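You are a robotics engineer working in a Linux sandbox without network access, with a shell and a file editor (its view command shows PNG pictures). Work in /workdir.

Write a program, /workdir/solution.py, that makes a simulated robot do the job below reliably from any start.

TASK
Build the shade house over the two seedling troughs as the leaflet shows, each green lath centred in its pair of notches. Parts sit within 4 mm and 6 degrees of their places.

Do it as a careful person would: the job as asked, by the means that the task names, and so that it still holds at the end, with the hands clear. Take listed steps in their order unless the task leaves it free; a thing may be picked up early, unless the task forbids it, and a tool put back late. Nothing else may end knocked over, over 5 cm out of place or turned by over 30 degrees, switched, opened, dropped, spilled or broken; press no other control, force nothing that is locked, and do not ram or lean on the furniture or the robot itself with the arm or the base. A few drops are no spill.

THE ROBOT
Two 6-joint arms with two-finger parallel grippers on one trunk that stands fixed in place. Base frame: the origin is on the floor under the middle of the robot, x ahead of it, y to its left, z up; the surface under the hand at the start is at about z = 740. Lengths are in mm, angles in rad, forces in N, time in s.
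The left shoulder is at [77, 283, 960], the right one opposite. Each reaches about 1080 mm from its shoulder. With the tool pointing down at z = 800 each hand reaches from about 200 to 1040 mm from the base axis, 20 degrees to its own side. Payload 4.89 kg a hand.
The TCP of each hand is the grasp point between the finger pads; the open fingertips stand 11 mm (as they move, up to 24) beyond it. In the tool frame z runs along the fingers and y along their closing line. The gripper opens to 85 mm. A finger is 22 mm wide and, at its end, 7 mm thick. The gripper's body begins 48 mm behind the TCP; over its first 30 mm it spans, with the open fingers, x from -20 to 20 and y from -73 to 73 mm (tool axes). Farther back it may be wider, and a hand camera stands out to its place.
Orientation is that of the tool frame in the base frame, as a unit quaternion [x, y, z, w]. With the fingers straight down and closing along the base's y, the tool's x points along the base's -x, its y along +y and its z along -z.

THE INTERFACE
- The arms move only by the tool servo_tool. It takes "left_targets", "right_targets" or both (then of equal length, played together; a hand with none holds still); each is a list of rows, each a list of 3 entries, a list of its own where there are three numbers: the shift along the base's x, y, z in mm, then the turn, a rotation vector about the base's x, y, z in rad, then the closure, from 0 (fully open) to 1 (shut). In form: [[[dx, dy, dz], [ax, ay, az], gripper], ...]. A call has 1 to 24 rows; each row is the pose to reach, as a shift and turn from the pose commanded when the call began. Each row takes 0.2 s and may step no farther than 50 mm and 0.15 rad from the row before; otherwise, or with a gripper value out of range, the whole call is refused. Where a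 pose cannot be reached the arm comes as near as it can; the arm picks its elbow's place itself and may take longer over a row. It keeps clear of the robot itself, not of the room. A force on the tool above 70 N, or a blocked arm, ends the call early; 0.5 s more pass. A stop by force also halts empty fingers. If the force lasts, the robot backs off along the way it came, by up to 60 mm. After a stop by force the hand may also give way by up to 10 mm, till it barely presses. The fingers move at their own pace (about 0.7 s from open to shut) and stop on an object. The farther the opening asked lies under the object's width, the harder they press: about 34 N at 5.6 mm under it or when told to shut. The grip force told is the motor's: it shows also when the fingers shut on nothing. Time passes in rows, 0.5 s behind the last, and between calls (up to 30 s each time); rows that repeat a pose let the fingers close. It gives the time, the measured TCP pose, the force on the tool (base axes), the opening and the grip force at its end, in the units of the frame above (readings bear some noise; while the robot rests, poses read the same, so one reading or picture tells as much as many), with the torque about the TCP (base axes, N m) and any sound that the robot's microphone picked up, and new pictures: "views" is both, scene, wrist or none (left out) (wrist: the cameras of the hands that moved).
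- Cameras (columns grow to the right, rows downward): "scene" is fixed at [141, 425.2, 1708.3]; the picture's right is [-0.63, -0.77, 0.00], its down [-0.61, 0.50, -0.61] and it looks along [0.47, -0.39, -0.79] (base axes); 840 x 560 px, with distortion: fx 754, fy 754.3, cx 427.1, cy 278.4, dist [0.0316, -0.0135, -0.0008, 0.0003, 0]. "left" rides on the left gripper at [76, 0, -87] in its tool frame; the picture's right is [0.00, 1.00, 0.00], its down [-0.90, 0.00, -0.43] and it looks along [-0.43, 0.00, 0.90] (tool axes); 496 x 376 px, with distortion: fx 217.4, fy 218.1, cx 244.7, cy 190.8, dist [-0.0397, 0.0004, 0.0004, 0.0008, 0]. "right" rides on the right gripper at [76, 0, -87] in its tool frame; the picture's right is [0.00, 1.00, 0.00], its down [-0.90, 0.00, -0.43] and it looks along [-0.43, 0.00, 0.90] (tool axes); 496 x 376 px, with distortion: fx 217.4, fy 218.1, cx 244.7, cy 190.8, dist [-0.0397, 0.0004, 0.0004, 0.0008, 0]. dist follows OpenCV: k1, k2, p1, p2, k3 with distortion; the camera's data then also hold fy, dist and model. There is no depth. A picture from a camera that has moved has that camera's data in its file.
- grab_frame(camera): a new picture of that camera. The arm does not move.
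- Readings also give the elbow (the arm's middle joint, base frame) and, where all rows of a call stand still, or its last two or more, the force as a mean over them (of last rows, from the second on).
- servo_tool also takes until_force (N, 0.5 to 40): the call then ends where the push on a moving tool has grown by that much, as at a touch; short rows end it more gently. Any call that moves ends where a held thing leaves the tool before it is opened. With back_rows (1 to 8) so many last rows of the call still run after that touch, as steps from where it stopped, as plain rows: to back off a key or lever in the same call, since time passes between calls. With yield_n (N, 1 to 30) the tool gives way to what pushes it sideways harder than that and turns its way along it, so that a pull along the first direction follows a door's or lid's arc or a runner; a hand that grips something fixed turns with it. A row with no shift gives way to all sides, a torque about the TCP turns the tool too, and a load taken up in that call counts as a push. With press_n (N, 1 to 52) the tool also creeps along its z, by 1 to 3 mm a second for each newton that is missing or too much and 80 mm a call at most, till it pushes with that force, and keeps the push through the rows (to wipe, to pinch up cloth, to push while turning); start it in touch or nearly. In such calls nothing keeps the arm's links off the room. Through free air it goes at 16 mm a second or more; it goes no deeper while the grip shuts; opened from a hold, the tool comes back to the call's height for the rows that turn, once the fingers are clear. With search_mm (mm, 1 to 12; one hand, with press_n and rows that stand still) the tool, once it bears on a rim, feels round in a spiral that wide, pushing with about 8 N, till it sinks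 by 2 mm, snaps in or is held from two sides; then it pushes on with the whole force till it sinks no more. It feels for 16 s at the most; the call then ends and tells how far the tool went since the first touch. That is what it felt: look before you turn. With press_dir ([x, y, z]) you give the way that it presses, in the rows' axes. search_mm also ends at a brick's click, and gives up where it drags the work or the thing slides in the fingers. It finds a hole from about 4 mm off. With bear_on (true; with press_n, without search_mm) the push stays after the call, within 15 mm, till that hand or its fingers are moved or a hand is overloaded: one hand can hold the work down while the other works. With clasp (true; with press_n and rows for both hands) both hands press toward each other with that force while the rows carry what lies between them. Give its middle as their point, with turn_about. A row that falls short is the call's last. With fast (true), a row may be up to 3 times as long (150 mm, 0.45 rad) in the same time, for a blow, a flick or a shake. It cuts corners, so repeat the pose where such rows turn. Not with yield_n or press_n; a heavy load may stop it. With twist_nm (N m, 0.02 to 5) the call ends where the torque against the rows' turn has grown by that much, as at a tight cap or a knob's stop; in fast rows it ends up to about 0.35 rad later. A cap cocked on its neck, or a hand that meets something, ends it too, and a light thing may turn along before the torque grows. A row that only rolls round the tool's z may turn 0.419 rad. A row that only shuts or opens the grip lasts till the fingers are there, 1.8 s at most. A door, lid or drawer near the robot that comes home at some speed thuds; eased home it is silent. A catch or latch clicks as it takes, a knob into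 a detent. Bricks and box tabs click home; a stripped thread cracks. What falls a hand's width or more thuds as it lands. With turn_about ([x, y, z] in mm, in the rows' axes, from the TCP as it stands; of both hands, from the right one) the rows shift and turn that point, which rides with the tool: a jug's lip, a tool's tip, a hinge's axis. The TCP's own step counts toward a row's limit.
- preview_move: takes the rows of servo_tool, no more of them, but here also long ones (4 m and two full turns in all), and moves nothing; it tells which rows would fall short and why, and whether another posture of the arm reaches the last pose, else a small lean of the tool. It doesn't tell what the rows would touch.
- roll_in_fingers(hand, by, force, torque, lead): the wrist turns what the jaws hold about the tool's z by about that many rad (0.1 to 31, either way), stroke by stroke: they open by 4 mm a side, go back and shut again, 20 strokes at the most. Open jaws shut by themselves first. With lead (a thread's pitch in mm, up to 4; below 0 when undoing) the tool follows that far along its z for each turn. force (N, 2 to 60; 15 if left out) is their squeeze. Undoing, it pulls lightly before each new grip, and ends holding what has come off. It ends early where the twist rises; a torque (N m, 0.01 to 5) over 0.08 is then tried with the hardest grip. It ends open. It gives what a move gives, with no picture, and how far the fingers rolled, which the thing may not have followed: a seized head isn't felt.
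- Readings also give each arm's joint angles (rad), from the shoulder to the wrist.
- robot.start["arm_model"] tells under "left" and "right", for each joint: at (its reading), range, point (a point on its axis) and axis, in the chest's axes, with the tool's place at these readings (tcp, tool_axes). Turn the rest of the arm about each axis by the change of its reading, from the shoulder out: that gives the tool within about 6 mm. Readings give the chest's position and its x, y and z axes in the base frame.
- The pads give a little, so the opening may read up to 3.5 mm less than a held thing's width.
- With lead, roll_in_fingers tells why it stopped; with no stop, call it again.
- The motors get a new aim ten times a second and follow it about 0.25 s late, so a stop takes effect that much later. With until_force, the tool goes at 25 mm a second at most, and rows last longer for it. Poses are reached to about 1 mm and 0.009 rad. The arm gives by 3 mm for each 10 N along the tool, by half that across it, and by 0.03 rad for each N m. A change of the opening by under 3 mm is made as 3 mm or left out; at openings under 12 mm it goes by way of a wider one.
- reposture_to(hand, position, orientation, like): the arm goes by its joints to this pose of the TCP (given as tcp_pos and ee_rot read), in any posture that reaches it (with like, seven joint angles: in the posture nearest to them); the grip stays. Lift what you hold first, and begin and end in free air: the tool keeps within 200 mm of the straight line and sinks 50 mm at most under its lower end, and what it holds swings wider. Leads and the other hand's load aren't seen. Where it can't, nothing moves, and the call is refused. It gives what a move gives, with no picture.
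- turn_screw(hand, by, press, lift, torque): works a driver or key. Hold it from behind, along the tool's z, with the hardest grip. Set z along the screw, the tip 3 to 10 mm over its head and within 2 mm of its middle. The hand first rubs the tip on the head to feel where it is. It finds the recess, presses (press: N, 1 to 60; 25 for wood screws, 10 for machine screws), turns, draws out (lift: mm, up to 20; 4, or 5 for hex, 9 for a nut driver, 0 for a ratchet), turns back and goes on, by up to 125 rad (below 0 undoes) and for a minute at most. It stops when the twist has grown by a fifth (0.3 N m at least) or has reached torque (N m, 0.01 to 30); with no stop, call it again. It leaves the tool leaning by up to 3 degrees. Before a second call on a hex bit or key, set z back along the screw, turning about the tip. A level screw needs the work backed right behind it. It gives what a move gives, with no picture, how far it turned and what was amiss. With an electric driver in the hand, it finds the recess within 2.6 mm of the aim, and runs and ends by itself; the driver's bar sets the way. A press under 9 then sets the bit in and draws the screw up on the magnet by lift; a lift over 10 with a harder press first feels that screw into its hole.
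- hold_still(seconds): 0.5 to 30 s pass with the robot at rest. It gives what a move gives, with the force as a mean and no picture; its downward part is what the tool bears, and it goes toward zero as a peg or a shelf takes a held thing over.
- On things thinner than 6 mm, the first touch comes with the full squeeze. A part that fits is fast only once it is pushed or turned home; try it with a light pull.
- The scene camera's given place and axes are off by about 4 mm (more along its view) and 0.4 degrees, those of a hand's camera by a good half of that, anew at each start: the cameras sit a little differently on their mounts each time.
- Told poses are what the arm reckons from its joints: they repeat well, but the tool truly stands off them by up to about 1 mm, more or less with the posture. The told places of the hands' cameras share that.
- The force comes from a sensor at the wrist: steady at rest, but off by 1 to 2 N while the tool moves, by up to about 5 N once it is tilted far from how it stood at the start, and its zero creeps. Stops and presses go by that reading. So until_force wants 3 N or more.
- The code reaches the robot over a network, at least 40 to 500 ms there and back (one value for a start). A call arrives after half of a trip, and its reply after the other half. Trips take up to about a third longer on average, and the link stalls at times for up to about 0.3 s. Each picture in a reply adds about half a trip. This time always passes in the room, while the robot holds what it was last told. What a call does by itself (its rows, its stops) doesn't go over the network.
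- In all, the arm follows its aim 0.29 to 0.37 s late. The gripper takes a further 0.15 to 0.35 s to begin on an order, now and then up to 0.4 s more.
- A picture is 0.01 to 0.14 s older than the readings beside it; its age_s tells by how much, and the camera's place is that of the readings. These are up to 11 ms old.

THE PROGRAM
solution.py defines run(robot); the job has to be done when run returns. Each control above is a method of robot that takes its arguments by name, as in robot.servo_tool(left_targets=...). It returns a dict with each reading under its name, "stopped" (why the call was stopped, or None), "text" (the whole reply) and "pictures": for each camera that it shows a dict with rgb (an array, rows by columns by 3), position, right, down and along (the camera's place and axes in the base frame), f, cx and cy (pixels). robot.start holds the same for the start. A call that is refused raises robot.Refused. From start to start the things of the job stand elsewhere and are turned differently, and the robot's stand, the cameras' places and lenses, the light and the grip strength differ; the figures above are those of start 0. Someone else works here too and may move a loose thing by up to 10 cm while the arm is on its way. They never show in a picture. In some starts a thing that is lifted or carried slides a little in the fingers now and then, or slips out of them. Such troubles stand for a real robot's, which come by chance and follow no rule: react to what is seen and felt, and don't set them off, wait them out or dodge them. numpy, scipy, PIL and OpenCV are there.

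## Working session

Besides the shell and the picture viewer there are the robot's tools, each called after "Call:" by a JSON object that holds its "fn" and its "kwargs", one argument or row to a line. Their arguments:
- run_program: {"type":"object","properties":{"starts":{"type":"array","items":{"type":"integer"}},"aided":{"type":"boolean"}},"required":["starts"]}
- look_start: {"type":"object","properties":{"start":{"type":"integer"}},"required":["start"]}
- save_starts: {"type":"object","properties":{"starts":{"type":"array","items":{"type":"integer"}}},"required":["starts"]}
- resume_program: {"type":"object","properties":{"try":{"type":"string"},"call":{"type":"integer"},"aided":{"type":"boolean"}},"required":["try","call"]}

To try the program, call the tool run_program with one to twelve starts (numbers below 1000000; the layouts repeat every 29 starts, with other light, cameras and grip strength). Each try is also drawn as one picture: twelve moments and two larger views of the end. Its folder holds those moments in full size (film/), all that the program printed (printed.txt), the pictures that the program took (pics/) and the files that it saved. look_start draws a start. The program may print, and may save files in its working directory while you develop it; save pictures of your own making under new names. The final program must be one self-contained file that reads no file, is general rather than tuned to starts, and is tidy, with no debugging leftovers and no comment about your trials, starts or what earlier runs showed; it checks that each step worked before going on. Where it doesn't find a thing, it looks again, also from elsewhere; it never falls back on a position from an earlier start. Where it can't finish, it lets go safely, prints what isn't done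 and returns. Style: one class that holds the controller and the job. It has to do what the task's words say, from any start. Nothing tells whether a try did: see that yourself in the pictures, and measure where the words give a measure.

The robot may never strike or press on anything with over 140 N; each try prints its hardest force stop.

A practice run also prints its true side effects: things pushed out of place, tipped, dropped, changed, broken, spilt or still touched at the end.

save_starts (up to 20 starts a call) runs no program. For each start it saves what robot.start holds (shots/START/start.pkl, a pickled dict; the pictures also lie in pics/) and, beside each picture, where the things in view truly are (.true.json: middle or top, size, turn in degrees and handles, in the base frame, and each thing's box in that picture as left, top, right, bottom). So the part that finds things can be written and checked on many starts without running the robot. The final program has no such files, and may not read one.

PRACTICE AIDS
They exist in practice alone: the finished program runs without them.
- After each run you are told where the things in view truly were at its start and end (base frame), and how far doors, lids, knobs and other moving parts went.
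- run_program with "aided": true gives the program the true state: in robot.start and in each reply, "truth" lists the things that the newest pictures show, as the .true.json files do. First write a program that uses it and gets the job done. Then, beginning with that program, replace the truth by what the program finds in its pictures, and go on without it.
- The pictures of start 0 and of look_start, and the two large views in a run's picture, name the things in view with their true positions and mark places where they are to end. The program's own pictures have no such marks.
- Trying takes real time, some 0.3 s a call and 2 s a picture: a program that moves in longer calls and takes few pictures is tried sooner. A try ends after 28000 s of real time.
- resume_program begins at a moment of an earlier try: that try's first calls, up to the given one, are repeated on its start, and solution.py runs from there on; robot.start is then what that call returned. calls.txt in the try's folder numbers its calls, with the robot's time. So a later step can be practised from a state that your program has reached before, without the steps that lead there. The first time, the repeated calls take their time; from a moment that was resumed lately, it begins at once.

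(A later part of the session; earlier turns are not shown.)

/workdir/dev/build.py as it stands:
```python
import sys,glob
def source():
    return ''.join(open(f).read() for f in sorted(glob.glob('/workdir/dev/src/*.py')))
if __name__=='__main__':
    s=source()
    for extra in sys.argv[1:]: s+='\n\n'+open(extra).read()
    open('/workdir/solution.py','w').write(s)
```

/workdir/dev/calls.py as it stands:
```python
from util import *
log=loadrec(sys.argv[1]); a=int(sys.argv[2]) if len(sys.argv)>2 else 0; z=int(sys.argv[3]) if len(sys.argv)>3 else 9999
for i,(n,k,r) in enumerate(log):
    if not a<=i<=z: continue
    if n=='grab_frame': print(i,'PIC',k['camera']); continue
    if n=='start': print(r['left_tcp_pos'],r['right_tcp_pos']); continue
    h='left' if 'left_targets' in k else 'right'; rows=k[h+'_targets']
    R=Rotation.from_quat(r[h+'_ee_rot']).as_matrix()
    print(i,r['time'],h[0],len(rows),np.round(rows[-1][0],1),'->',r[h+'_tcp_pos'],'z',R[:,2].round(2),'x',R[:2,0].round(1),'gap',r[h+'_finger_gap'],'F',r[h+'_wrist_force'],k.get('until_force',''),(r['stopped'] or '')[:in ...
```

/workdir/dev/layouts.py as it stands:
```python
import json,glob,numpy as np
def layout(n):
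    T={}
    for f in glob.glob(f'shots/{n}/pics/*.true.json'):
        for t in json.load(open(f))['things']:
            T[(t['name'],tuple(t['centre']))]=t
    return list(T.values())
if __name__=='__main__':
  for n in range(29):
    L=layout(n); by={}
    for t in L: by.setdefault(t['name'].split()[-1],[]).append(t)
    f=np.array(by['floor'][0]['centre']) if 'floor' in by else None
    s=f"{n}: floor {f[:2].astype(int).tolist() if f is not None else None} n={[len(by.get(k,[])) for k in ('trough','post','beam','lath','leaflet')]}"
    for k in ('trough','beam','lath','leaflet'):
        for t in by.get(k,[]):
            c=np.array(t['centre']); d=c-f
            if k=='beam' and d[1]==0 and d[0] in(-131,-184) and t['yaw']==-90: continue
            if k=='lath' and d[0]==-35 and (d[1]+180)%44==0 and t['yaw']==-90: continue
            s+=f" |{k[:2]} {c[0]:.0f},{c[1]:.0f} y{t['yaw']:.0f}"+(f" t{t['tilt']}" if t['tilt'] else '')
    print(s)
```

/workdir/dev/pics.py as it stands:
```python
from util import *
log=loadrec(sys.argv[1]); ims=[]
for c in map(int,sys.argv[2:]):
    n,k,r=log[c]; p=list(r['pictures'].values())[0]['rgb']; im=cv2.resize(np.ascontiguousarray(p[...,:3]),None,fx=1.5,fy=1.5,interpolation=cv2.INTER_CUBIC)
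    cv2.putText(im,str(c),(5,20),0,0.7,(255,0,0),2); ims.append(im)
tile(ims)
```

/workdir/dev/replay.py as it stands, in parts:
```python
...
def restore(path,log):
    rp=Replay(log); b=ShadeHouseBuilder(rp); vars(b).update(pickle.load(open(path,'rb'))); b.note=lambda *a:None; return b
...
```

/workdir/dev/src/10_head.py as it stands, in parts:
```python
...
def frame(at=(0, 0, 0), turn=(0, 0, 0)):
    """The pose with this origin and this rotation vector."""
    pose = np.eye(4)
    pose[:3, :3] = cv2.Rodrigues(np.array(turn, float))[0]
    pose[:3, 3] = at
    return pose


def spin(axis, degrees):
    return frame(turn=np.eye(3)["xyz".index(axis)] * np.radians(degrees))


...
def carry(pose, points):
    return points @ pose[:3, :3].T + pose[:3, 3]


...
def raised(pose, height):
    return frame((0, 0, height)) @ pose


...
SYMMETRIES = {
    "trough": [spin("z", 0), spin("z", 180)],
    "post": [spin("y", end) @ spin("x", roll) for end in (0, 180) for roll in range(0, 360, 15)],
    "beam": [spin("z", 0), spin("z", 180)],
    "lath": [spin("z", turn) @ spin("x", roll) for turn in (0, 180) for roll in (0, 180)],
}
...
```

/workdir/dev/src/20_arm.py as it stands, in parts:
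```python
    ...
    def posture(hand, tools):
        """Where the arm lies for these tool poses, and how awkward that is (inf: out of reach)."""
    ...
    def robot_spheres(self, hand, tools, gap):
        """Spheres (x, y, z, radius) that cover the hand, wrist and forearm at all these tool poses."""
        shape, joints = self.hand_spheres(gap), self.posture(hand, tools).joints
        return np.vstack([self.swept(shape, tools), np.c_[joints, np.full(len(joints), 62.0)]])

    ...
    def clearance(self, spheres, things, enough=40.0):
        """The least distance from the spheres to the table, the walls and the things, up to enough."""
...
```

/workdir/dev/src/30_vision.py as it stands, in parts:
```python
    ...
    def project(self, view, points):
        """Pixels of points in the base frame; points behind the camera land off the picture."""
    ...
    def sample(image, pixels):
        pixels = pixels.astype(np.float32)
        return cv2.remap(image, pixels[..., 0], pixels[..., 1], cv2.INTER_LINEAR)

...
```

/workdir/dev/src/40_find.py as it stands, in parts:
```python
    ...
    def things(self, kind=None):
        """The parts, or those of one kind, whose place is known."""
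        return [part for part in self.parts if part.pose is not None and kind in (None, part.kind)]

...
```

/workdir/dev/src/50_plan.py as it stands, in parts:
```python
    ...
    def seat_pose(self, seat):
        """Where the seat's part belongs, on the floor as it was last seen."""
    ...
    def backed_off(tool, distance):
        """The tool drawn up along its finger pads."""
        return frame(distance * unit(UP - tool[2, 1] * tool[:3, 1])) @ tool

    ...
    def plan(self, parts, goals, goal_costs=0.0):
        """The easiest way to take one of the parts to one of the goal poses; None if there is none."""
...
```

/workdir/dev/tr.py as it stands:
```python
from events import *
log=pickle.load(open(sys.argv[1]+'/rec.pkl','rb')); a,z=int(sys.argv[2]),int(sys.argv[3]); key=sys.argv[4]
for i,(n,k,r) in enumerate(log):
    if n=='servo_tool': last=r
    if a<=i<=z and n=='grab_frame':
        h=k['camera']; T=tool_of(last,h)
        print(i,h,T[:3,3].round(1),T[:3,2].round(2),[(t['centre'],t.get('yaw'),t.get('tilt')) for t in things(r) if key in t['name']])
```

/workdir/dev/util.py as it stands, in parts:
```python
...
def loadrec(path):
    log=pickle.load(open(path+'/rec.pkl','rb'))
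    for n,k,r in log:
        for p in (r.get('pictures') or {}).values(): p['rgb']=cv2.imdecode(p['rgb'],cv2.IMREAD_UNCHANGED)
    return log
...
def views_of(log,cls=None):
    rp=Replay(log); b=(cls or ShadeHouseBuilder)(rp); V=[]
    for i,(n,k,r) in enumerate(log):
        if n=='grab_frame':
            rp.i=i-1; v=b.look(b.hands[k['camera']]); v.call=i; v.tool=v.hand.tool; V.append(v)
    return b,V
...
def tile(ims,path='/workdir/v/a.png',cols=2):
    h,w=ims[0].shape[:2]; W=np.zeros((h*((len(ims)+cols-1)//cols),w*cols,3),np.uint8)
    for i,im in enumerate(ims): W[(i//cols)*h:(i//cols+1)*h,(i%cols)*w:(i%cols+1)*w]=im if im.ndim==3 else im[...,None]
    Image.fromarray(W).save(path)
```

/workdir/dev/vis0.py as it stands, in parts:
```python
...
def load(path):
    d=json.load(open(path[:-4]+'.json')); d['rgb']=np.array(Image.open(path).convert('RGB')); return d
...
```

View /workdir/v/a.png

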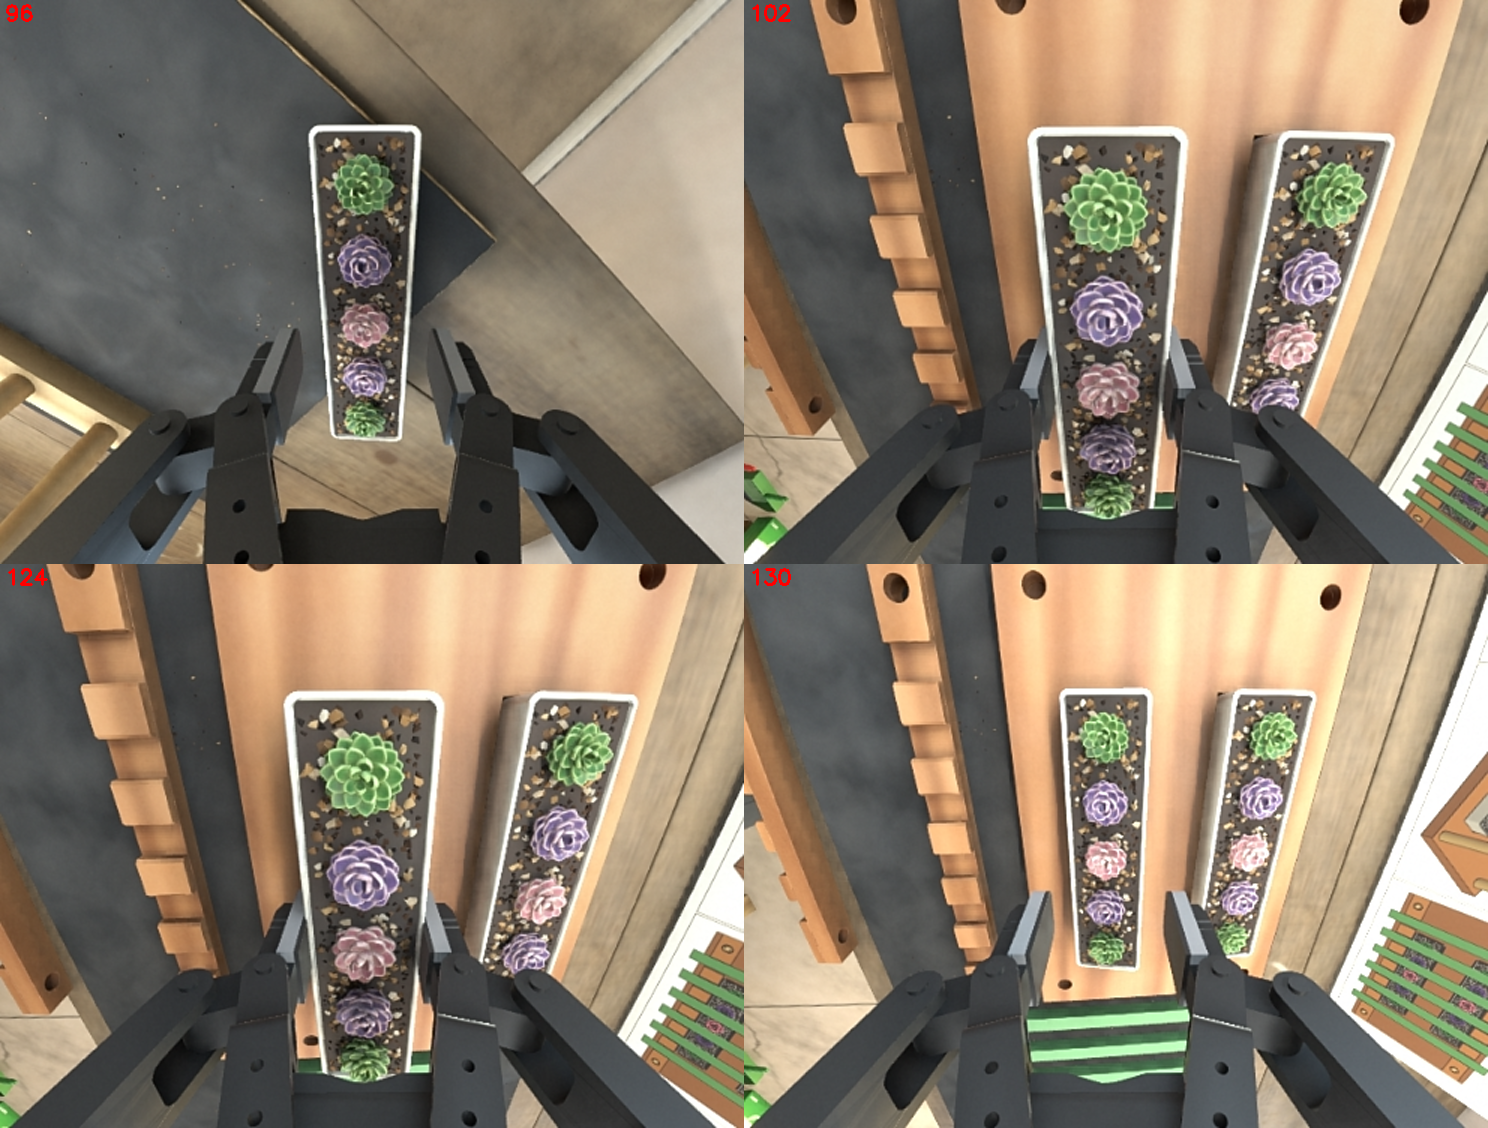

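```bash
cd /workdir && python dev/calls.py runs/011_start120 158 163 | cut -c1-150; python dev/calls.py runs/011_start124 98 135 | cut -c1-150;  grep -v judge runs/011_start124/notes.txt | awk -F'[][]' '$2>95 && $2<140' | cut -c1-150 | head -20; python dev/calls.py runs/011_start118 508 520 | cut -c1-150; python dev/calls.py runs/011_start127 94 100 | cut -c1-150; grep found runs/011_start127/notes.txt | cut -c1-100; cat runs/011_start137/notes.txt | grep -v "judge \(lath\|beam\|post\|trough\)" | head -50 | cut -c1-110
```

```text
158 290.5 l 10 [  1.4   0.  -46.9] -> [626.2, 377.9, 878.8] z [ 0.   -0.01 -1.  ] x [-1.  -0.3] gap 29.3 F [-0.8, -0.6, -0.4] 6.0 
159 292.5 l 3 [0. 0. 0.] -> [626.1, 377.9, 878.8] z [ 0.   -0.01 -1.  ] x [-1.  -0.3] gap 17.7 F [-0.9, -0.6, -0.1]  
160 294.0 l 3 [ 0.  0. 30.] -> [625.6, 377.8, 908.9] z [ 0.   -0.01 -1.  ] x [-1.  -0.3] gap 17.7 F [-1.1, -1.1, -0.1]  
161 295.8 l 5 [ -85.  -155.1   24. ] -> [540.4, 222.3, 933.1] z [ 0.01 -0.   -1.  ] x [-1.   0.3] gap 0.0 F [-0.9, -0.6, -0.9]  stopped in row 5 (left
162 297.8 l 3 [0. 0. 0.] -> [540.7, 222.5, 933.0] z [ 0. -0. -1.] x [-1.   0.3] gap 29.9 F [-1.3, -0.5, -0.1]  
163 300.1 l 3 [-20.3 -69.4  87. ] -> [520.9, 153.6, 1019.2] z [ 0.  0. -1.] x [-1.  0.] gap 29.9 F [-0.9, -0.9, 0.1]  
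98 212.2 l 3 [0. 0. 0.] -> [675.4, 307.5, 879.2] z [ 0.  0. -1.] x [-1. -0.] gap 18.0 F [0.4, -0.5, 0.6]  
99 213.8 l 3 [ 0.  0. 30.] -> [675.2, 307.6, 909.1] z [ 0.  0. -1.] x [-1. -0.] gap 18.0 F [0.0, -0.3, -0.1]  
100 215.2 l 2 [ 0.  0. 45.] -> [675.4, 307.7, 954.2] z [ 0.  0. -1.] x [-1. -0.] gap 18.0 F [0.2, -0.6, -0.5]  
101 217.0 l 9 [   6.7 -364.4   -0.1] -> [678.6, 133.9, 953.9] z [ 0.    0.01 -1.  ] x [-1.   0.2] gap 0.0 F [-0.1, 0.1, 0.2]  stopped in row 5 (left h
102 219.2 l 3 [0. 0. 0.] -> [678.6, 134.2, 954.0] z [ 0.  0. -1.] x [-1.   0.2] gap 30.0 F [-0.1, 0.1, 0.2]  
103 220.7 l 3 [-20.3 -69.9  66. ] -> [658.1, 64.2, 1020.1] z [-0.  0. -1.] x [-1. -0.] gap 30.0 F [0.4, 0.0, 0.2]  
104 221.8 l 1 [0. 0. 0.] -> [658.1, 64.4, 1020.0] z [-0.  0. -1.] x [-1. -0.] gap 30.0 F [0.8, 0.2, 0.1]  
105 PIC left
106 224.1 l 4 [  0.1 139.9  -0.1] -> [658.4, 203.9, 1020.1] z [ 0. -0. -1.] x [-1. -0.] gap 30.0 F [0.0, -0.4, 0.0]  
107 225.3 l 1 [0. 0. 0.] -> [658.5, 203.9, 1020.0] z [-0.  0. -1.] x [-1. -0.] gap 30.0 F [-0.1, -1.0, 0.0]  
108 PIC left
109 230.4 l 6 [ 17.1 223.7 -76.4] -> [675.7, 427.6, 943.7] z [-0. -0. -1.] x [-1.  -0.3] gap 30.0 F [0.1, -0.4, 0.2]  
110 232.2 l 4 [ -0.2  -0.2 -18.6] -> [674.9, 427.2, 924.8] z [-0.  0. -1.] x [-1.  -0.3] gap 30.0 F [0.1, -0.3, 0.7] 6.0 
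111 233.3 l 1 [0. 0. 0.] -> [674.9, 427.2, 925.0] z [-0.  0. -1.] x [-1.  -0.3] gap 30.0 F [0.3, -0.3, 0.9]  
112 PIC left
113 235.0 l 1 [ 0.5  0.4 18.6] -> [675.9, 427.9, 943.9] z [-0.  0. -1.] x [-1.  -0.3] gap 30.0 F [-0.4, -0.7, -0.3]  
114 236.5 l 3 [0. 0. 0.] -> [675.9, 427.7, 944.0] z [ 0.  0. -1.] x [-1.  -0.3] gap 30.0 F [-0.1, -0.4, -0.3]  
115 239.8 l 7 [ 107.9 -248.5   76. ] -> [783.6, 180.1, 1019.7] z [ 0.  0. -1.] x [-1. -0.] gap 30.0 F [-0.3, 0.0, 0.3]  
116 241.8 l 1 [0. 0. 0.] -> [783.6, 179.1, 1019.5] z [ 0.  0. -1.] x [-1. -0.] gap 30.0 F [0.0, -0.1, 0.0]  
117 PIC left
118 244.0 l 4 [  0.4 140.2   0.5] -> [783.9, 319.4, 1020.3] z [ 0. -0. -1.] x [-1. -0.] gap 30.0 F [-0.8, -0.3, -0.2]  
119 245.1 l 1 [0. 0. 0.] -> [783.8, 319.3, 1020.1] z [ 0.  0. -1.] x [-1. -0.] gap 30.0 F [-0.1, -0.5, 0.0]  
120 PIC left
121 249.9 l 4 [-108.2  107.9  -76.4] -> [676.0, 427.4, 943.7] z [ 0.   -0.01 -1.  ] x [-1.  -0.3] gap 30.0 F [0.7, -0.4, 0.8]  
122 251.6 l 4 [ -0.5  -0.1 -18.6] -> [675.0, 427.2, 924.8] z [-0.  0. -1.] x [-1.  -0.3] gap 30.0 F [0.4, -0.5, 1.0] 6.0 
123 252.9 l 1 [0. 0. 0.] -> [675.0, 427.2, 925.0] z [-0.  0. -1.] x [-1.  -0.3] gap 30.0 F [0.3, -0.2, 0.7]  
124 PIC left
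125 254.6 l 1 [ 0.5 -0.  18.9] -> [675.3, 427.4, 943.8] z [-0.  0. -1.] x [-1.  -0.3] gap 30.0 F [-0.3, -0.2, -0.3]  
126 256.1 l 3 [0. 0. 0.] -> [675.4, 427.4, 943.7] z [-0.  0. -1.] x [-1.  -0.3] gap 30.0 F [-0.4, 0.0, -0.1]  
127 259.4 l 7 [ 119.2 -237.3   76.3] -> [794.9, 191.2, 1020.2] z [ 0.01 -0.   -1.  ] x [-1.  0.] gap 30.0 F [0.1, -0.3, 0.0]  
128 261.4 l 1 [0. 0. 0.] -> [794.5, 189.8, 1020.2] z [ 0.01 -0.   -1.  ] x [-1.  0.] gap 30.0 F [0.3, 0.2, 0.0]  
129 PIC left
130 263.6 l 4 [  0.3 140.4  -0.3] -> [795.5, 330.2, 1019.5] z [-0.01 -0.   -1.  ] x [-1.  0.] gap 30.0 F [0.4, -0.7, 0.5]  
131 264.7 l 1 [0. 0. 0.] -> [795.6, 330.2, 1019.5] z [-0.01  0.   -1.  ] x [-1.  0.] gap 30.0 F [0.2, -0.6, 0.0]  
132 PIC left
133 269.6 l 4 [-119.9   97.   -75.7] -> [675.1, 427.6, 944.1] z [ 0.    0.01 -1.  ] x [-1.  -0.3] gap 30.0 F [0.2, -0.1, 0.4]  
134 271.3 l 4 [  0.6  -0.2 -19. ] -> [675.8, 426.9, 925.4] z [-0.   -0.01 -1.  ] x [-1.  -0.3] gap 30.0 F [0.1, -0.3, 0.6] 6.0 
135 272.4 l 1 [0. 0. 0.] -> [676.0, 426.9, 925.1] z [-0.   -0.01 -1.  ] x [-1.  -0.3] gap 30.0 F [0.3, -0.3, 0.4]  
[97] take post left 0.1 [675.  307.6 824.6] [-0.  0.  0.] 29.0
[102] STOP stopped in row 5 (left hand): the held thing left the tool; the commanded pose is now the measured one
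[102] PRINT Trying again: a post slipped out of the fingers
[109] found post [801.6 248.4 774.9] [-0.29  0.96  0.03] [ 0.01 -0.03  1.  ]
[113]   doubt post [802. 248. 775.] 0.29 55 0.7
[113]   moved post [675.5 427.4 824.4] [676.4 427.5 824.4]
[114] PRINT Trying again: something has been moved
[121] found post [814.3 259.6 776. ] [-0.26  0.96 -0.02] [-0.01  0.02  1.  ]
[125]   doubt post [814. 260. 776.] 0.31 50 0.0
[125]   moved post [675.6 427.3 824.4] [675.9 427.8 824.4]
[126] PRINT Trying again: something has been moved
[133] found post [822.9 259.7 748.9] [-0.28  0.96  0.  ] [-0. -0.  1.]
[137] take post left 4.1 [676.  427.8 824.4] [ 0.4  0.4 -0. ] 29.0
508 803.0 r 1 [  0.4   0.4 -15.2] -> [662.2, -132.2, 842.6] z [ 0.  0. -1.] x [ 1. -0.] gap 26.9 F [0.4, 0.1, 0.3]  
509 805.7 r 10 [  0.2   0.3 -48.4] -> [662.9, -131.5, 793.9] z [-0. -0. -1.] x [ 1. -0.] gap 26.9 F [0.4, 0.0, 0.1] 6.0 
510 806.6 r 1 [0. 0. 0.] -> [662.9, -131.4, 794.0] z [-0. -0. -1.] x [ 1. -0.] gap 26.9 F [0.2, -0.2, 0.4]  
511 PIC right
512 808.8 r 4 [ -1.1  -1.  -16.1] -> [661.8, -132.0, 777.7] z [ 0.   -0.01 -1.  ] x [1. 0.] gap 26.9 F [0.3, 0.3, 0.5] 6.0 
513 810.5 r 3 [0. 0. 0.] -> [661.9, -132.0, 777.9] z [-0.01 -0.   -1.  ] x [1. 0.] gap 16.1 F [0.4, 0.2, 0.5]  
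514 811.9 r 3 [ 0.  0. 30.] -> [661.7, -132.3, 808.1] z [-0.01 -0.   -1.  ] x [1. 0.] gap 16.1 F [0.1, 0.2, -0.2]  
515 814.9 r 18 [  0.    0.  -68.1] -> [662.2, -132.4, 777.7] z [-0.01 -0.   -1.  ] x [1. 0.] gap 16.1 F [-0.3, 0.0, 1.4] 4.0 stopped in row 10 (right 
516 816.5 r 3 [0. 0. 0.] -> [662.2, -132.4, 777.7] z [-0.01 -0.   -1.  ] x [1. 0.] gap 21.6 F [0.1, 0.2, 0.7]  
517 818.2 r 5 [-0.   0.3 65. ] -> [661.6, -132.6, 843.0] z [-0.01 -0.   -1.  ] x [1. 0.] gap 21.6 F [0.2, 0.2, 0.3]  
518 820.0 r 3 [0. 0. 0.] -> [661.5, -132.5, 842.9] z [-0.01 -0.   -1.  ] x [1. 0.] gap 29.5 F [0.3, 0.3, 0.2]  
94 185.3 l 15 [-417.5  382.5  200.2] -> [399.6, 400.1, 1060.3] z [-0. -0. -1.] x [-1. -0.] gap 51.2 F [-0.3, 0.2, 0.1]  
[7] found floor [ 7.771e+02 -1.000e-01  7.559e+02] [-0.  1.  0.] [ 0. -0.  1.]
[25] found leaflet [1061.3   84.2  865.9] [-0. -1.  0.] [-0.87  0.    0.5 ]
[60] found leaflet [1062.9   82.2  873.5] [-0. -1.  0.] [-0.87  0.    0.5 ]
[60] found board [724.1  -2.1 744.4] [0. 1. 0.] [-0. -0.  1.]
[60] found post [824.7 387.6 825.1] [-0. -0.  1.] [0.5  0.86 0.  ]
[60] found post [824.7 207.9 825. ] [ 0. -0.  1.] [-0.87  0.5   0.  ]
[60] found post [824.6 267.8 825.3] [-0. -0.  1.] [0.96 0.27 0.  ]
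[60] found post [824.5 327.8 825.3] [ 0. -0.  1.] [-0.25  0.97  0.  ]
[60] found trough [616.4 321.3 765. ] [0.56 0.83 0.  ] [ 0. -0.  1.]
[60] found trough [896.3 325.5 762.6] [-0.26  0.96  0.06] [ 0.19 -0.01  0.98]
[60] found beam [603.2  44.9 760.9] [-0.03  1.    0.  ] [ 0. -0.  1.]
[60] found beam [648.5  -2.  761.2] [0. 1. 0.] [ 0. -0.  1.]
[60] found lath [ 771.6 -361.4  757.1] [0.99 0.1  0.  ] [-0.  0.  1.]
[60] found lath [ 744.4 -401.9  757.7] [ 1. -0. -0.] [0. 0. 1.]
[60] found lath [ 744.7 -225.7  757.5] [ 1. -0. -0.] [0. 0. 1.]
[60] found lath [ 744.5 -181.7  757.8] [ 1. -0.  0.] [-0.  0.  1.]
[60] found lath [ 744.8 -270.4  757. ] [1. 0. 0.] [-0.  0.  1.]
[60] found lath [ 744.8 -314.4  757.1] [ 1. -0. -0.] [0. 0. 1.]
[78] found trough [610.5 309.7 765.5] [0.57 0.82 0.  ] [-0.06  0.04  1.  ]
[7]   judge floor 1.0 171 0.84 [727.2  97.3 763. ]
[7]   judge floor 0.32 61 0.0 [621.4  97.3 763.5]
[7]   judge floor 0.29 54 0.4 [728.  -61.4 761.6]
[7] found floor [727.2  97.3 763. ] [-0.  1.  0.] [ 0. -0.  1.]
[16] cast left 1406 [-0.03  0.02]
[16]   judge leaflet 1.0 40 1.0 [1031.9  134.6  872.4]
[16]   judge leaflet 0.3 16 1.0 [960.4 329.9 866.9]
[16]   judge leaflet 0.57 16 1.0 [1107.   -77.3  873.2]
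[25] cast left 2291 [-0.02  0.02]
[25]   judge leaflet 0.97 82 1.0 [1031.1  135.   873. ]
[25]   judge leaflet 0.24 26 1.0 [958.4 323.7 871.3]
[25]   judge leaflet 0.56 32 1.0 [1108.2  -76.1  873.1]
[37] calibrated left 4 1.0 [729.96  98.09 762.57]
[48] cast right 362 [0.03 0.01]
[48]   judge leaflet 0.9 127 1.0 [1034.   135.   872.8]
[48]   judge leaflet 0.39 62 1.0 [962.3 330.4 868.6]
[48]   judge leaflet 0.51 53 1.0 [1110.5  -75.5  873.4]
[57] cast right 477 [0.03 0.01]
[57]   judge leaflet 0.89 163 1.0 [1033.7  134.6  871.6]
[57]   judge leaflet 0.43 83 1.0 [957.2 329.5 870.8]
[57]   judge leaflet 0.49 71 1.0 [1110.8  -73.5  871.2]
[69] calibrated right 4 1.0 [730.63  99.19 762.57]
[69]   judge leaflet 0.95 201 1.0 [1033.2  136.   875.1]
[69]   judge leaflet 0.55 90 1.0 [1109.3  -68.5  874.2]
[69]   judge leaflet 0.45 100 1.0 [960.8 332.3 874.3]
[69]   judge board 0.73 1400 1.0 [674.5 100.6 745.1]
[69]   judge board 0.52 625 1.0 [673.8 539.8 745.2]
[69]   judge board 0.17 147 1.0 [508.7 178.7 749.6]
[69] found board [674.5 100.6 745.1] [ 0.  1. -0.] [-0.  0.  1.]
[69]   judge rack 0.3 96 0.06 [ 581.1 -196.4  753.7]
[69]   judge rack 0.77 464 0.56 [774.7 397.9 762.7]
[69] found post [774.9 308.5 826.9] [0. 0. 1.] [-0.52 -0.85  0.  ]
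[69] found post [774.8 368.4 826.5] [ 0. -0.  1.] [-0.7   0.72  0.  ]
[69] found post [774.8 487.8 826.1] [0. 0. 1.] [-0.87 -0.49  0.  ]
[69] found post [774.8 428.3 826. ] [ 0. -0.  1.] [-0.88  0.47  0.  ]
[69] found trough [694.8 455.3 767.6] [0.37 0.93 0.  ] [ 0. -0.  1.]
[69] found trough [605.8 458.2 766.8] [-0.06  1.    0.  ] [ 0. -0.  1.]
[69] found beam [599.   98.2 761.9] [0. 1. 0.] [ 0. -0.  1.]
[69] found beam [524.1 411.6 762.2] [0.06 1.   0.  ] [ 0. -0.  1.]
[69] found lath [ 695.7 -213.6  758.1] [ 1. -0. -0.] [0. 0. 1.]
[69] found lath [ 696.  -124.9  757.8] [ 1. -0. -0.] [0. 0. 1.]
[69] found lath [ 696.3 -257.5  756.9] [1. 0. 0.] [-0.  0.  1.]
[69] found lath [ 594.4 -297.4  757. ] [ 1.    0.06 -0.  ] [0. 0. 1.]
[69] found lath [ 527.9 -144.3  756.4] [0.18 0.98 0.  ] [-0. -0.  1.]
[69] found lath [ 695.7 -169.4  758.1] [1. 0. 0.] [-0.  0.  1.]
[76]   judge leaflet 0.99 16 1.0 [1035.9  134.9  874.5]
[76]   judge leaflet 0.53 8 1.0 [967.9 328.1 873.3]
[76]   judge leaflet 0.53 10 1.0 [1115.6  -75.3  872.2]
[85]   judge leaflet 1.0 50 1.0 [1032.6  136.2  875.7]
[85]   judge leaflet 0.56 22 1.0 [965.1 326.1 876.1]
```

```bash
cd /workdir && grep -v judge runs/011_start124/notes.txt | awk -F'[][]' '$2>135' | grep -v "grip\|off\|felt\|misfit" | cut -c1-150 | head -16; (python dev/replay.py runs/011_start118 515 /tmp/s118.pkl & python dev/replay.py runs/011_start127 95 /tmp/s127.pkl; wait) 
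```

```text
[137] take post left 4.1 [676.  427.8 824.4] [ 0.4  0.4 -0. ] 29.0
[155]   put 0.8 30 [699.9 -24.3 826.1]
[159]   doubt post [676. 488. 824.] 0.46 40 1.0
[159] take post left 0.0 [675.5 487.4 824.3] [ 0.  -0.1  0. ] 29.0
[171]   doubt post [822. 260. 749.] 0.78 23 0.23
[177]   doubt post [823. 260. 749.] 0.78 41 0.16
[177]   put 0.74 28 [699.9 219.9 826.3]
[181]   doubt post [825. 260. 749.] 0.69 48 0.23
[181] take post left 0.1 [675.7 367.5 824.7] [0.5 0.3 0. ] 29.0
[208]   doubt post [826. 262. 749.] 0.58 21 0.0
[208]   put 0.79 30 [560.2 -24.3 826.5]
[215] found post [819.9 258.2 762.5] [-0.22  0.96 -0.19] [-0.07  0.18  0.98]
[219] take post left 11.2 [820.1 259.6 762.5] [0.2 1.4 0. ] 29.0
[223] PRINT Trying again: the fingers did not close on a post
[230] found post [821.7 260.  747.2] [-0.23  0.97 -0.  ] [0. 0. 1.]
[230] PRINT Trying again: there is no way to take a post
```

```bash
cd /workdir && cat > dev/t19.py <<'EOF'
from replay import *
log=loadrec('runs/011_start118'); b=restore('/tmp/s118.pkl',log); h=b.hands['right']
print(h.tool[:3,3],h.load.kind if h.load else None)
others=[t for t in b.things() if t is not h.load]
for dz in (0,30,60,90,120,200):
    S=b.robot_spheres(h,[raised(h.tool,dz)],16)
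    print(dz,[(t.kind,t.pose[:3,3].round(),round(b.clearance(S,[t]),1)) for t in others if b.clearance(S,[t])<min(14,b.clearance(S,[])-.1)],b.posture(h,raised(h.tool,dz)).effort)
log=loadrec('runs/011_start127'); b=restore('/tmp/s127.pkl',log)
seat=[s for s in b.seats if s.part is None][0]
pl=b.plan([p for p in b.things('trough') if p.seat is None],[b.seat_pose(seat)@t for t in SYMMETRIES['trough']])
h=pl.hand; T=pl.part.pose@pl.turn@pl.grip.take; print(h.name,pl.cost,T.round(2),h.tool[:3,3])
for dz in (0,30,65,90,120,200):
    P=b.backed_off(T,dz); S=b.robot_spheres(h,[P],51)
    print(dz,[(t.kind,round(b.clearance(S,[t]),1)) for t in b.things() if b.clearance(S,[t])<14],b.posture(h,P).effort)
EOF
python dev/t19.py
```

```text
[ 661.7 -132.3  808.1] lath
0 [] [inf]
30 [] [inf]
60 [] [inf]
90 [] [inf]
120 [] [inf]
200 [] [inf]
left 40.48747366421975 [[ -0.29   0.95  -0.14 896.28]
 [  0.95   0.26  -0.15 340.43]
 [ -0.11  -0.18  -0.98 781.51]
 [  0.     0.     0.     1.  ]] [ 399.6  400.1 1060.3]
0 [('trough', np.float64(5.5)), ('post', np.float64(7.9))] [0.75]
30 [('trough', np.float64(12.2))] [1.17]
65 [] [1.91]
90 [] [2.64]
120 [] [inf]
200 [] [inf]
```

```bash
cd /workdir && cat > dev/t20.py <<'EOF'
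from events import *
ims=[]
for run in sys.argv[1:]:
    log=loadrec(run); b,V=views_of(log); n=0
    for v in V:
        r=log[v.call][2]
        for t in things(r):
            if 'post' in t['name'] and 60<t.get('tilt',0)<120 and n<4:
                P=frame(t['centre'])@spin('z',t['yaw'])
                px=b.project(v,np.array(t['centre'],float)); 
                if not(40<px[0]<456 and 40<px[1]<336): continue
                im=cv2.getRectSubPix(np.clip(v.image,0,255).astype(np.uint8),(150,150),tuple(map(float,px))); im=cv2.resize(im,None,fx=2,fy=2,interpolation=cv2.INTER_CUBIC)
                c=b.sample(v.image,b.project(v,carry(P,np.array([[x,0,0] for x in(-20,0,20)],float)))[:,None])[:,0].mean(0)+10
                cv2.putText(im,f"{run[-3:]} {v.call} {np.log(c[0]/c[1]):.2f} {np.log(c[2]/c[1]):.2f} {c[1]:.0f}",(3,14),0,0.5,(255,0,0),1); ims.append(im); n+=1
    while len(ims)%4: ims.append(np.zeros((300,300,3),np.uint8))
tile(ims,cols=4)
EOF
python dev/t20.py runs/011_start120 runs/011_start124 runs/010_start106 runs/010_start109; grep cast runs/011_start120/notes.txt runs/011_start124/notes.txt runs/010_start106/notes.txt runs/010_start109/notes.txt; python -c "
import pickle;s=pickle.load(open('shots/0/start.pkl','rb'));print(s['arm_model']['left']['range'],s['arm_model']['right']['range'])"
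```

```text
runs/011_start120/notes.txt:[16] cast left 1269 [ 0.02 -0.04]
runs/011_start120/notes.txt:[39] cast right 1055 [-0.02  0.02]
runs/011_start124/notes.txt:[16] cast left 1411 [-0.03  0.02]
runs/011_start124/notes.txt:[39] cast right 298 [-0.02  0.05]
runs/010_start106/notes.txt:[17] cast left 977 [-0.06  0.02]
runs/010_start106/notes.txt:[45] cast right 219 [0.04 0.01]
runs/010_start109/notes.txt:[17] cast left 1378 [ 0.   -0.01]
runs/010_start109/notes.txt:[45] cast right 689 [0.01 0.01]
[[-2.96706, 2.96706], [-1.65806, 1.95477], [0.0, 0.0], [0.03491, 2.86234], [-1.15192, 4.76475], [-2.96706, 2.96706], [-3.05433, 3.05433]] [[-2.96706, 2.96706], [-1.65806, 1.95477], [0.0, 0.0], [0.03491, 2.86234], [-1.15192, 4.76475], [-2.96706, 2.96706], [-3.05433, 3.05433]]
```

View /workdir/v/a.png

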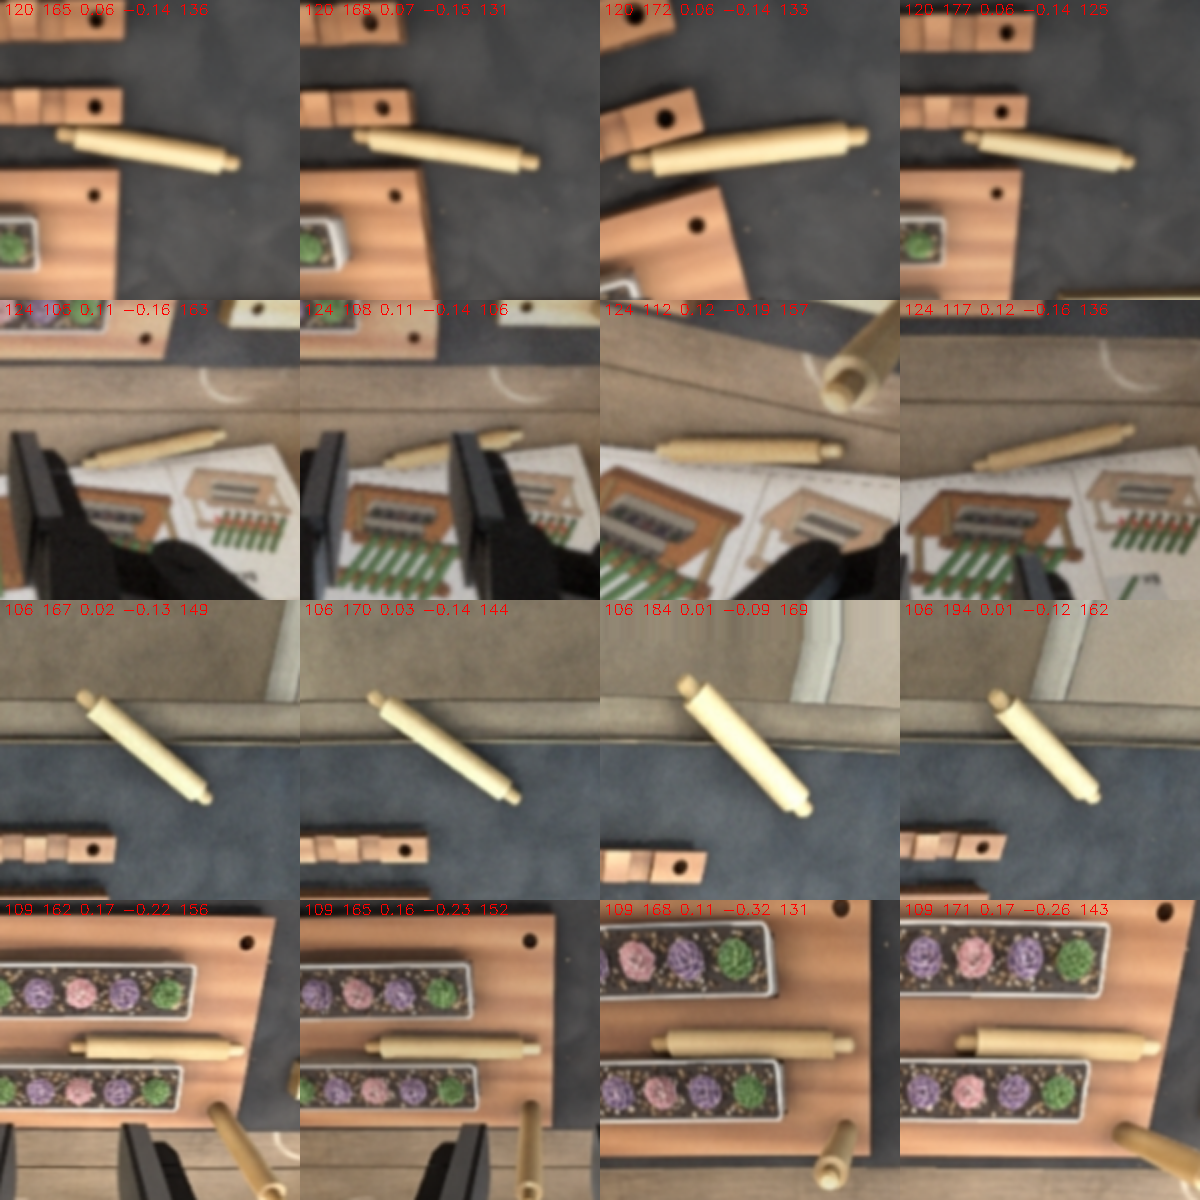

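```bash
cd /workdir && python dev/pics.py runs/011_start118 214 219 222 227 && cat > dev/t21.py <<'EOF'
from events import *
rows=[]
for run in sys.argv[1:]:
    log=loadrec(run); b,V=views_of(log); C=[]
    for v in V:
        for t in things(log[v.call][2]):
            if 'post' in t['name'] and 60<t.get('tilt',0)<120:
                P=frame(t['centre'])@spin('z',t['yaw']+90)
                pts=carry(P,np.array([[x,y,0] for x in range(-45,46,9) for y in(-5,-2,2,5)],float))
                px=b.project(v,pts)[:,None]; ok=b.sample(v.clear,px)[:,0]>.9
                C.extend(b.sample(v.image,px)[ok,0]+10)
    C=np.array(C); print(run,len(C))
    for g in range(100,270,20):
        c=C[(C[:,1]>=g)&(C[:,1]<g+20)]
        if len(c)>15: print('  ',g,len(c),np.percentile(np.log(c[:,0]/c[:,1]),[20,50,80]),np.percentile(np.log(c[:,2]/c[:,1]),[20,50,80]))
EOF
python dev/t21.py runs/011_start120 runs/011_start124 runs/010_start106 runs/010_start109
```

```text
Traceback (most recent call last):
  File "/workdir/dev/pics.py", line 4, in <module>
    n,k,r=log[c]; p=list(r['pictures'].values())[0]['rgb']; im=cv2.resize(np.ascontiguousarray(p[...,:3]),None,fx=1.5,fy=1.5,interpolation=cv2.INTER_CUBIC)
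                    ~~~~~~~~~~~~~~~~~~~~~~~~~~~~^^^
IndexError: list index out of range
python3.13: can't open file '/workdir/dev/t21.py': [Errno 2] No such file or directory
```

View /workdir/v/a.png

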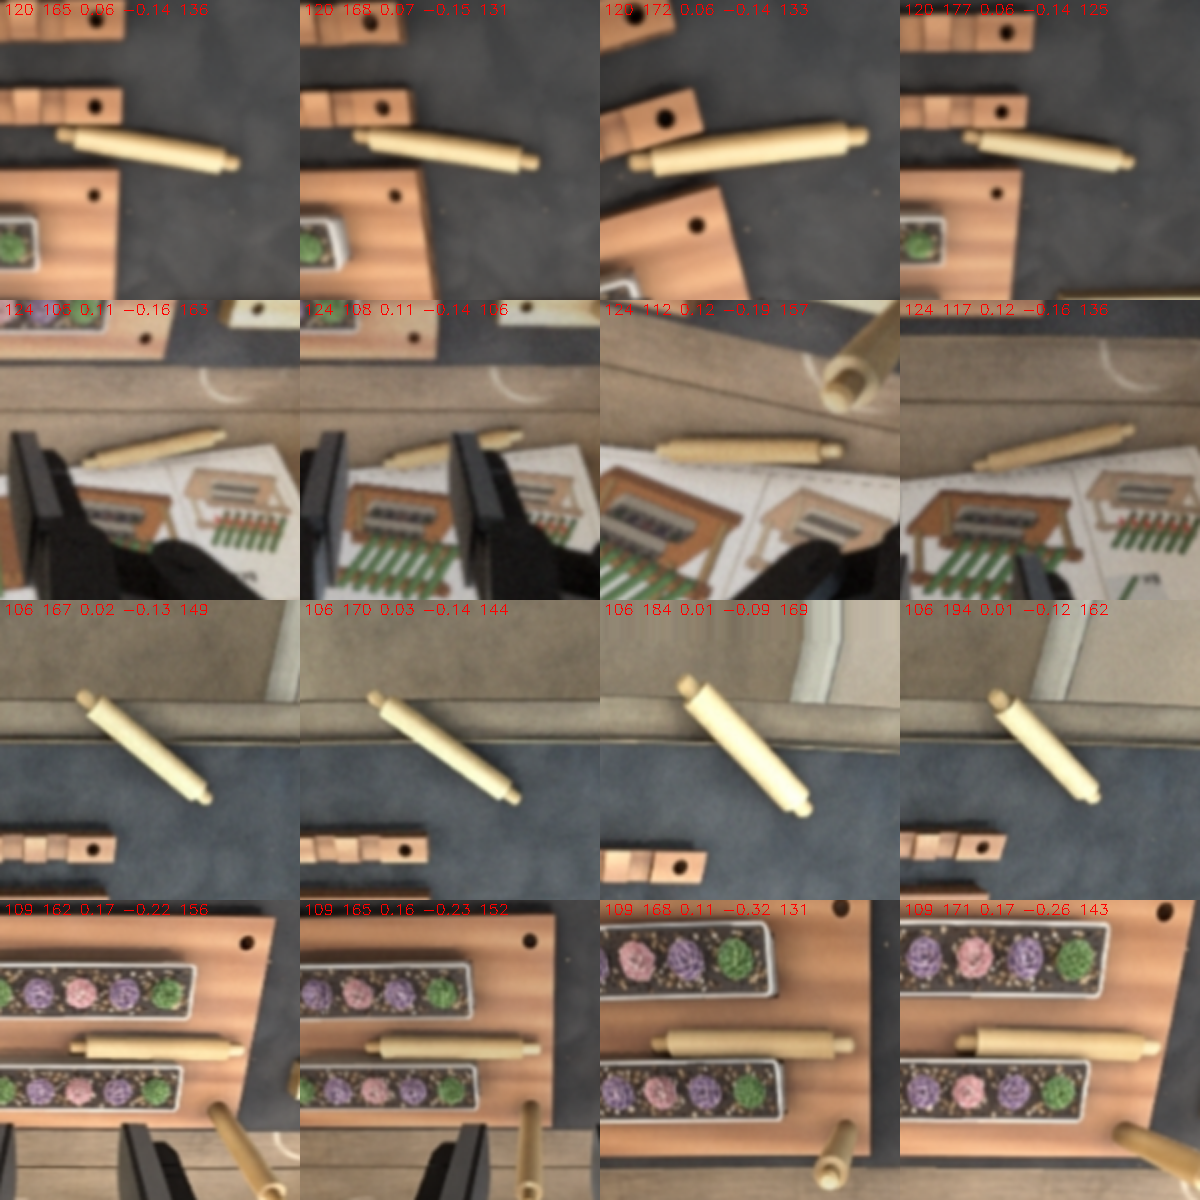

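```bash
cd /workdir && cat > dev/pics.py <<'EOF'
from util import *
log=loadrec(sys.argv[1]); ims=[]; s=float(sys.argv[2])
for c in map(int,sys.argv[3:]):
    while log[c][0]!='grab_frame': c+=1
    n,k,r=log[c]; p=list(r['pictures'].values())[0]['rgb']; im=cv2.resize(np.ascontiguousarray(p[...,:3]),None,fx=s,fy=s,interpolation=cv2.INTER_CUBIC)
    cv2.putText(im,str(c),(5,20),0,0.7,(255,0,0),2); ims.append(im)
tile(ims,cols=2 if s>1 or len(ims)<5 else 3)
EOF
python dev/pics.py runs/011_start118 1.2 214 218 222 227; cat > dev/t21.py <<'EOF'
from events import *
rows=[]
for run in sys.argv[1:]:
    log=loadrec(run); b,V=views_of(log); C=[]
    for v in V:
        for t in things(log[v.call][2]):
            if 'post' in t['name'] and 60<t.get('tilt',0)<120:
                P=frame(t['centre'])@spin('z',t['yaw']+90)
                pts=carry(P,np.array([[x,y,0] for x in range(-45,46,9) for y in(-5,-2,2,5)],float))
                px=b.project(v,pts)[:,None]; ok=b.sample(v.clear,px)[:,0]>.9
                C.extend(b.sample(v.image,px)[ok,0]+10)
    C=np.array(C); print(run,len(C))
    for g in range(100,270,20):
        c=C[(C[:,1]>=g)&(C[:,1]<g+20)]
        if len(c)>15: print('  ',g,len(c),np.percentile(np.log(c[:,0]/c[:,1]),[20,50,80]),np.percentile(np.log(c[:,2]/c[:,1]),[20,50,80]))
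EOF
python dev/t21.py runs/011_start120 runs/011_start124 runs/010_start106 runs/010_start109;  python dev/tr.py runs/011_start118 214 228 post | cut -c1-300
```

```text
runs/011_start120 589
   120 16 [0.16 0.17 0.21] [-0.36 -0.31 -0.3 ]
   140 30 [0.18 0.19 0.2 ] [-0.35 -0.34 -0.33]
   160 61 [0.15 0.17 0.18] [-0.34 -0.32 -0.29]
   180 117 [0.14 0.14 0.16] [-0.3  -0.29 -0.28]
   200 99 [0.09 0.12 0.13] [-0.27 -0.26 -0.23]
   220 186 [0.08 0.09 0.1 ] [-0.25 -0.24 -0.22]
   240 78 [0.06 0.07 0.08] [-0.23 -0.22 -0.21]
runs/011_start124 873
   100 36 [0.18 0.2  0.21] [-0.34 -0.33 -0.31]
   120 189 [0.18 0.2  0.21] [-0.34 -0.33 -0.29]
   140 327 [0.17 0.18 0.19] [-0.33 -0.31 -0.28]
   160 196 [0.14 0.16 0.17] [-0.32 -0.3  -0.28]
   180 74 [0.13 0.14 0.15] [-0.31 -0.29 -0.27]
runs/010_start106 374
   160 20 [0.11 0.12 0.12] [-0.31 -0.3  -0.3 ]
   180 22 [0.09 0.09 0.09] [-0.27 -0.26 -0.26]
   200 30 [0.08 0.09 0.15] [-0.27 -0.26 -0.25]
   220 58 [0.04 0.06 0.1 ] [-0.24 -0.23 -0.22]
   240 102 [0.01 0.02 0.05] [-0.22 -0.21 -0.19]
   260 129 [0.   0.   0.01] [-0.19 -0.17 -0.12]
runs/010_start109 475
   120 25 [0.12 0.16 0.17] [-0.29 -0.27 -0.18]
   140 23 [0.15 0.17 0.19] [-0.32 -0.28 -0.28]
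   160 48 [0.13 0.16 0.17] [-0.31 -0.28 -0.25]
   180 111 [0.13 0.15 0.17] [-0.31 -0.29 -0.26]
   200 108 [0.12 0.13 0.14] [-0.29 -0.27 -0.26]
   220 91 [0.1  0.12 0.13] [-0.27 -0.26 -0.25]
   240 49 [0.05 0.07 0.08] [-0.28 -0.27 -0.26]
214 left [610.4 170.2 947.6] [ 0.  0. -1.] [([750.0, 170.0, 827.0], -120.0, 0), ([610.0, 170.0, 827.0], -106.0, 0), ([610.0, -74.0, 827.0], -119.0, 0), ([750.0, -74.0, 827.0], -119.0, 0)]
218 left [ 594.4   99.9 1020.2] [-0. -0. -1.] [([750.0, 170.0, 827.0], -120.0, 0), ([610.0, 170.0, 827.0], -106.0, 0), ([610.0, -74.0, 827.0], -119.0, 0), ([750.0, -74.0, 827.0], -119.0, 0)]
222 left [ 593.9  239.7 1019.9] [ 0.  0. -1.] [([750.0, 170.0, 827.0], -120.0, 0), ([610.0, 170.0, 827.0], -106.0, 0), ([610.0, -74.0, 827.0], -119.0, 0), ([750.0, -74.0, 827.0], -119.0, 0)]
227 left [607.9 167.1 935.5] [ 0.04  0.02 -1.  ] [([750.0, 170.0, 827.0], -120.0, 0), ([610.0, 170.0, 827.0], -106.0, 0), ([610.0, -74.0, 827.0], -119.0, 0), ([750.0, -74.0, 827.0], -119.0, 0)]
```

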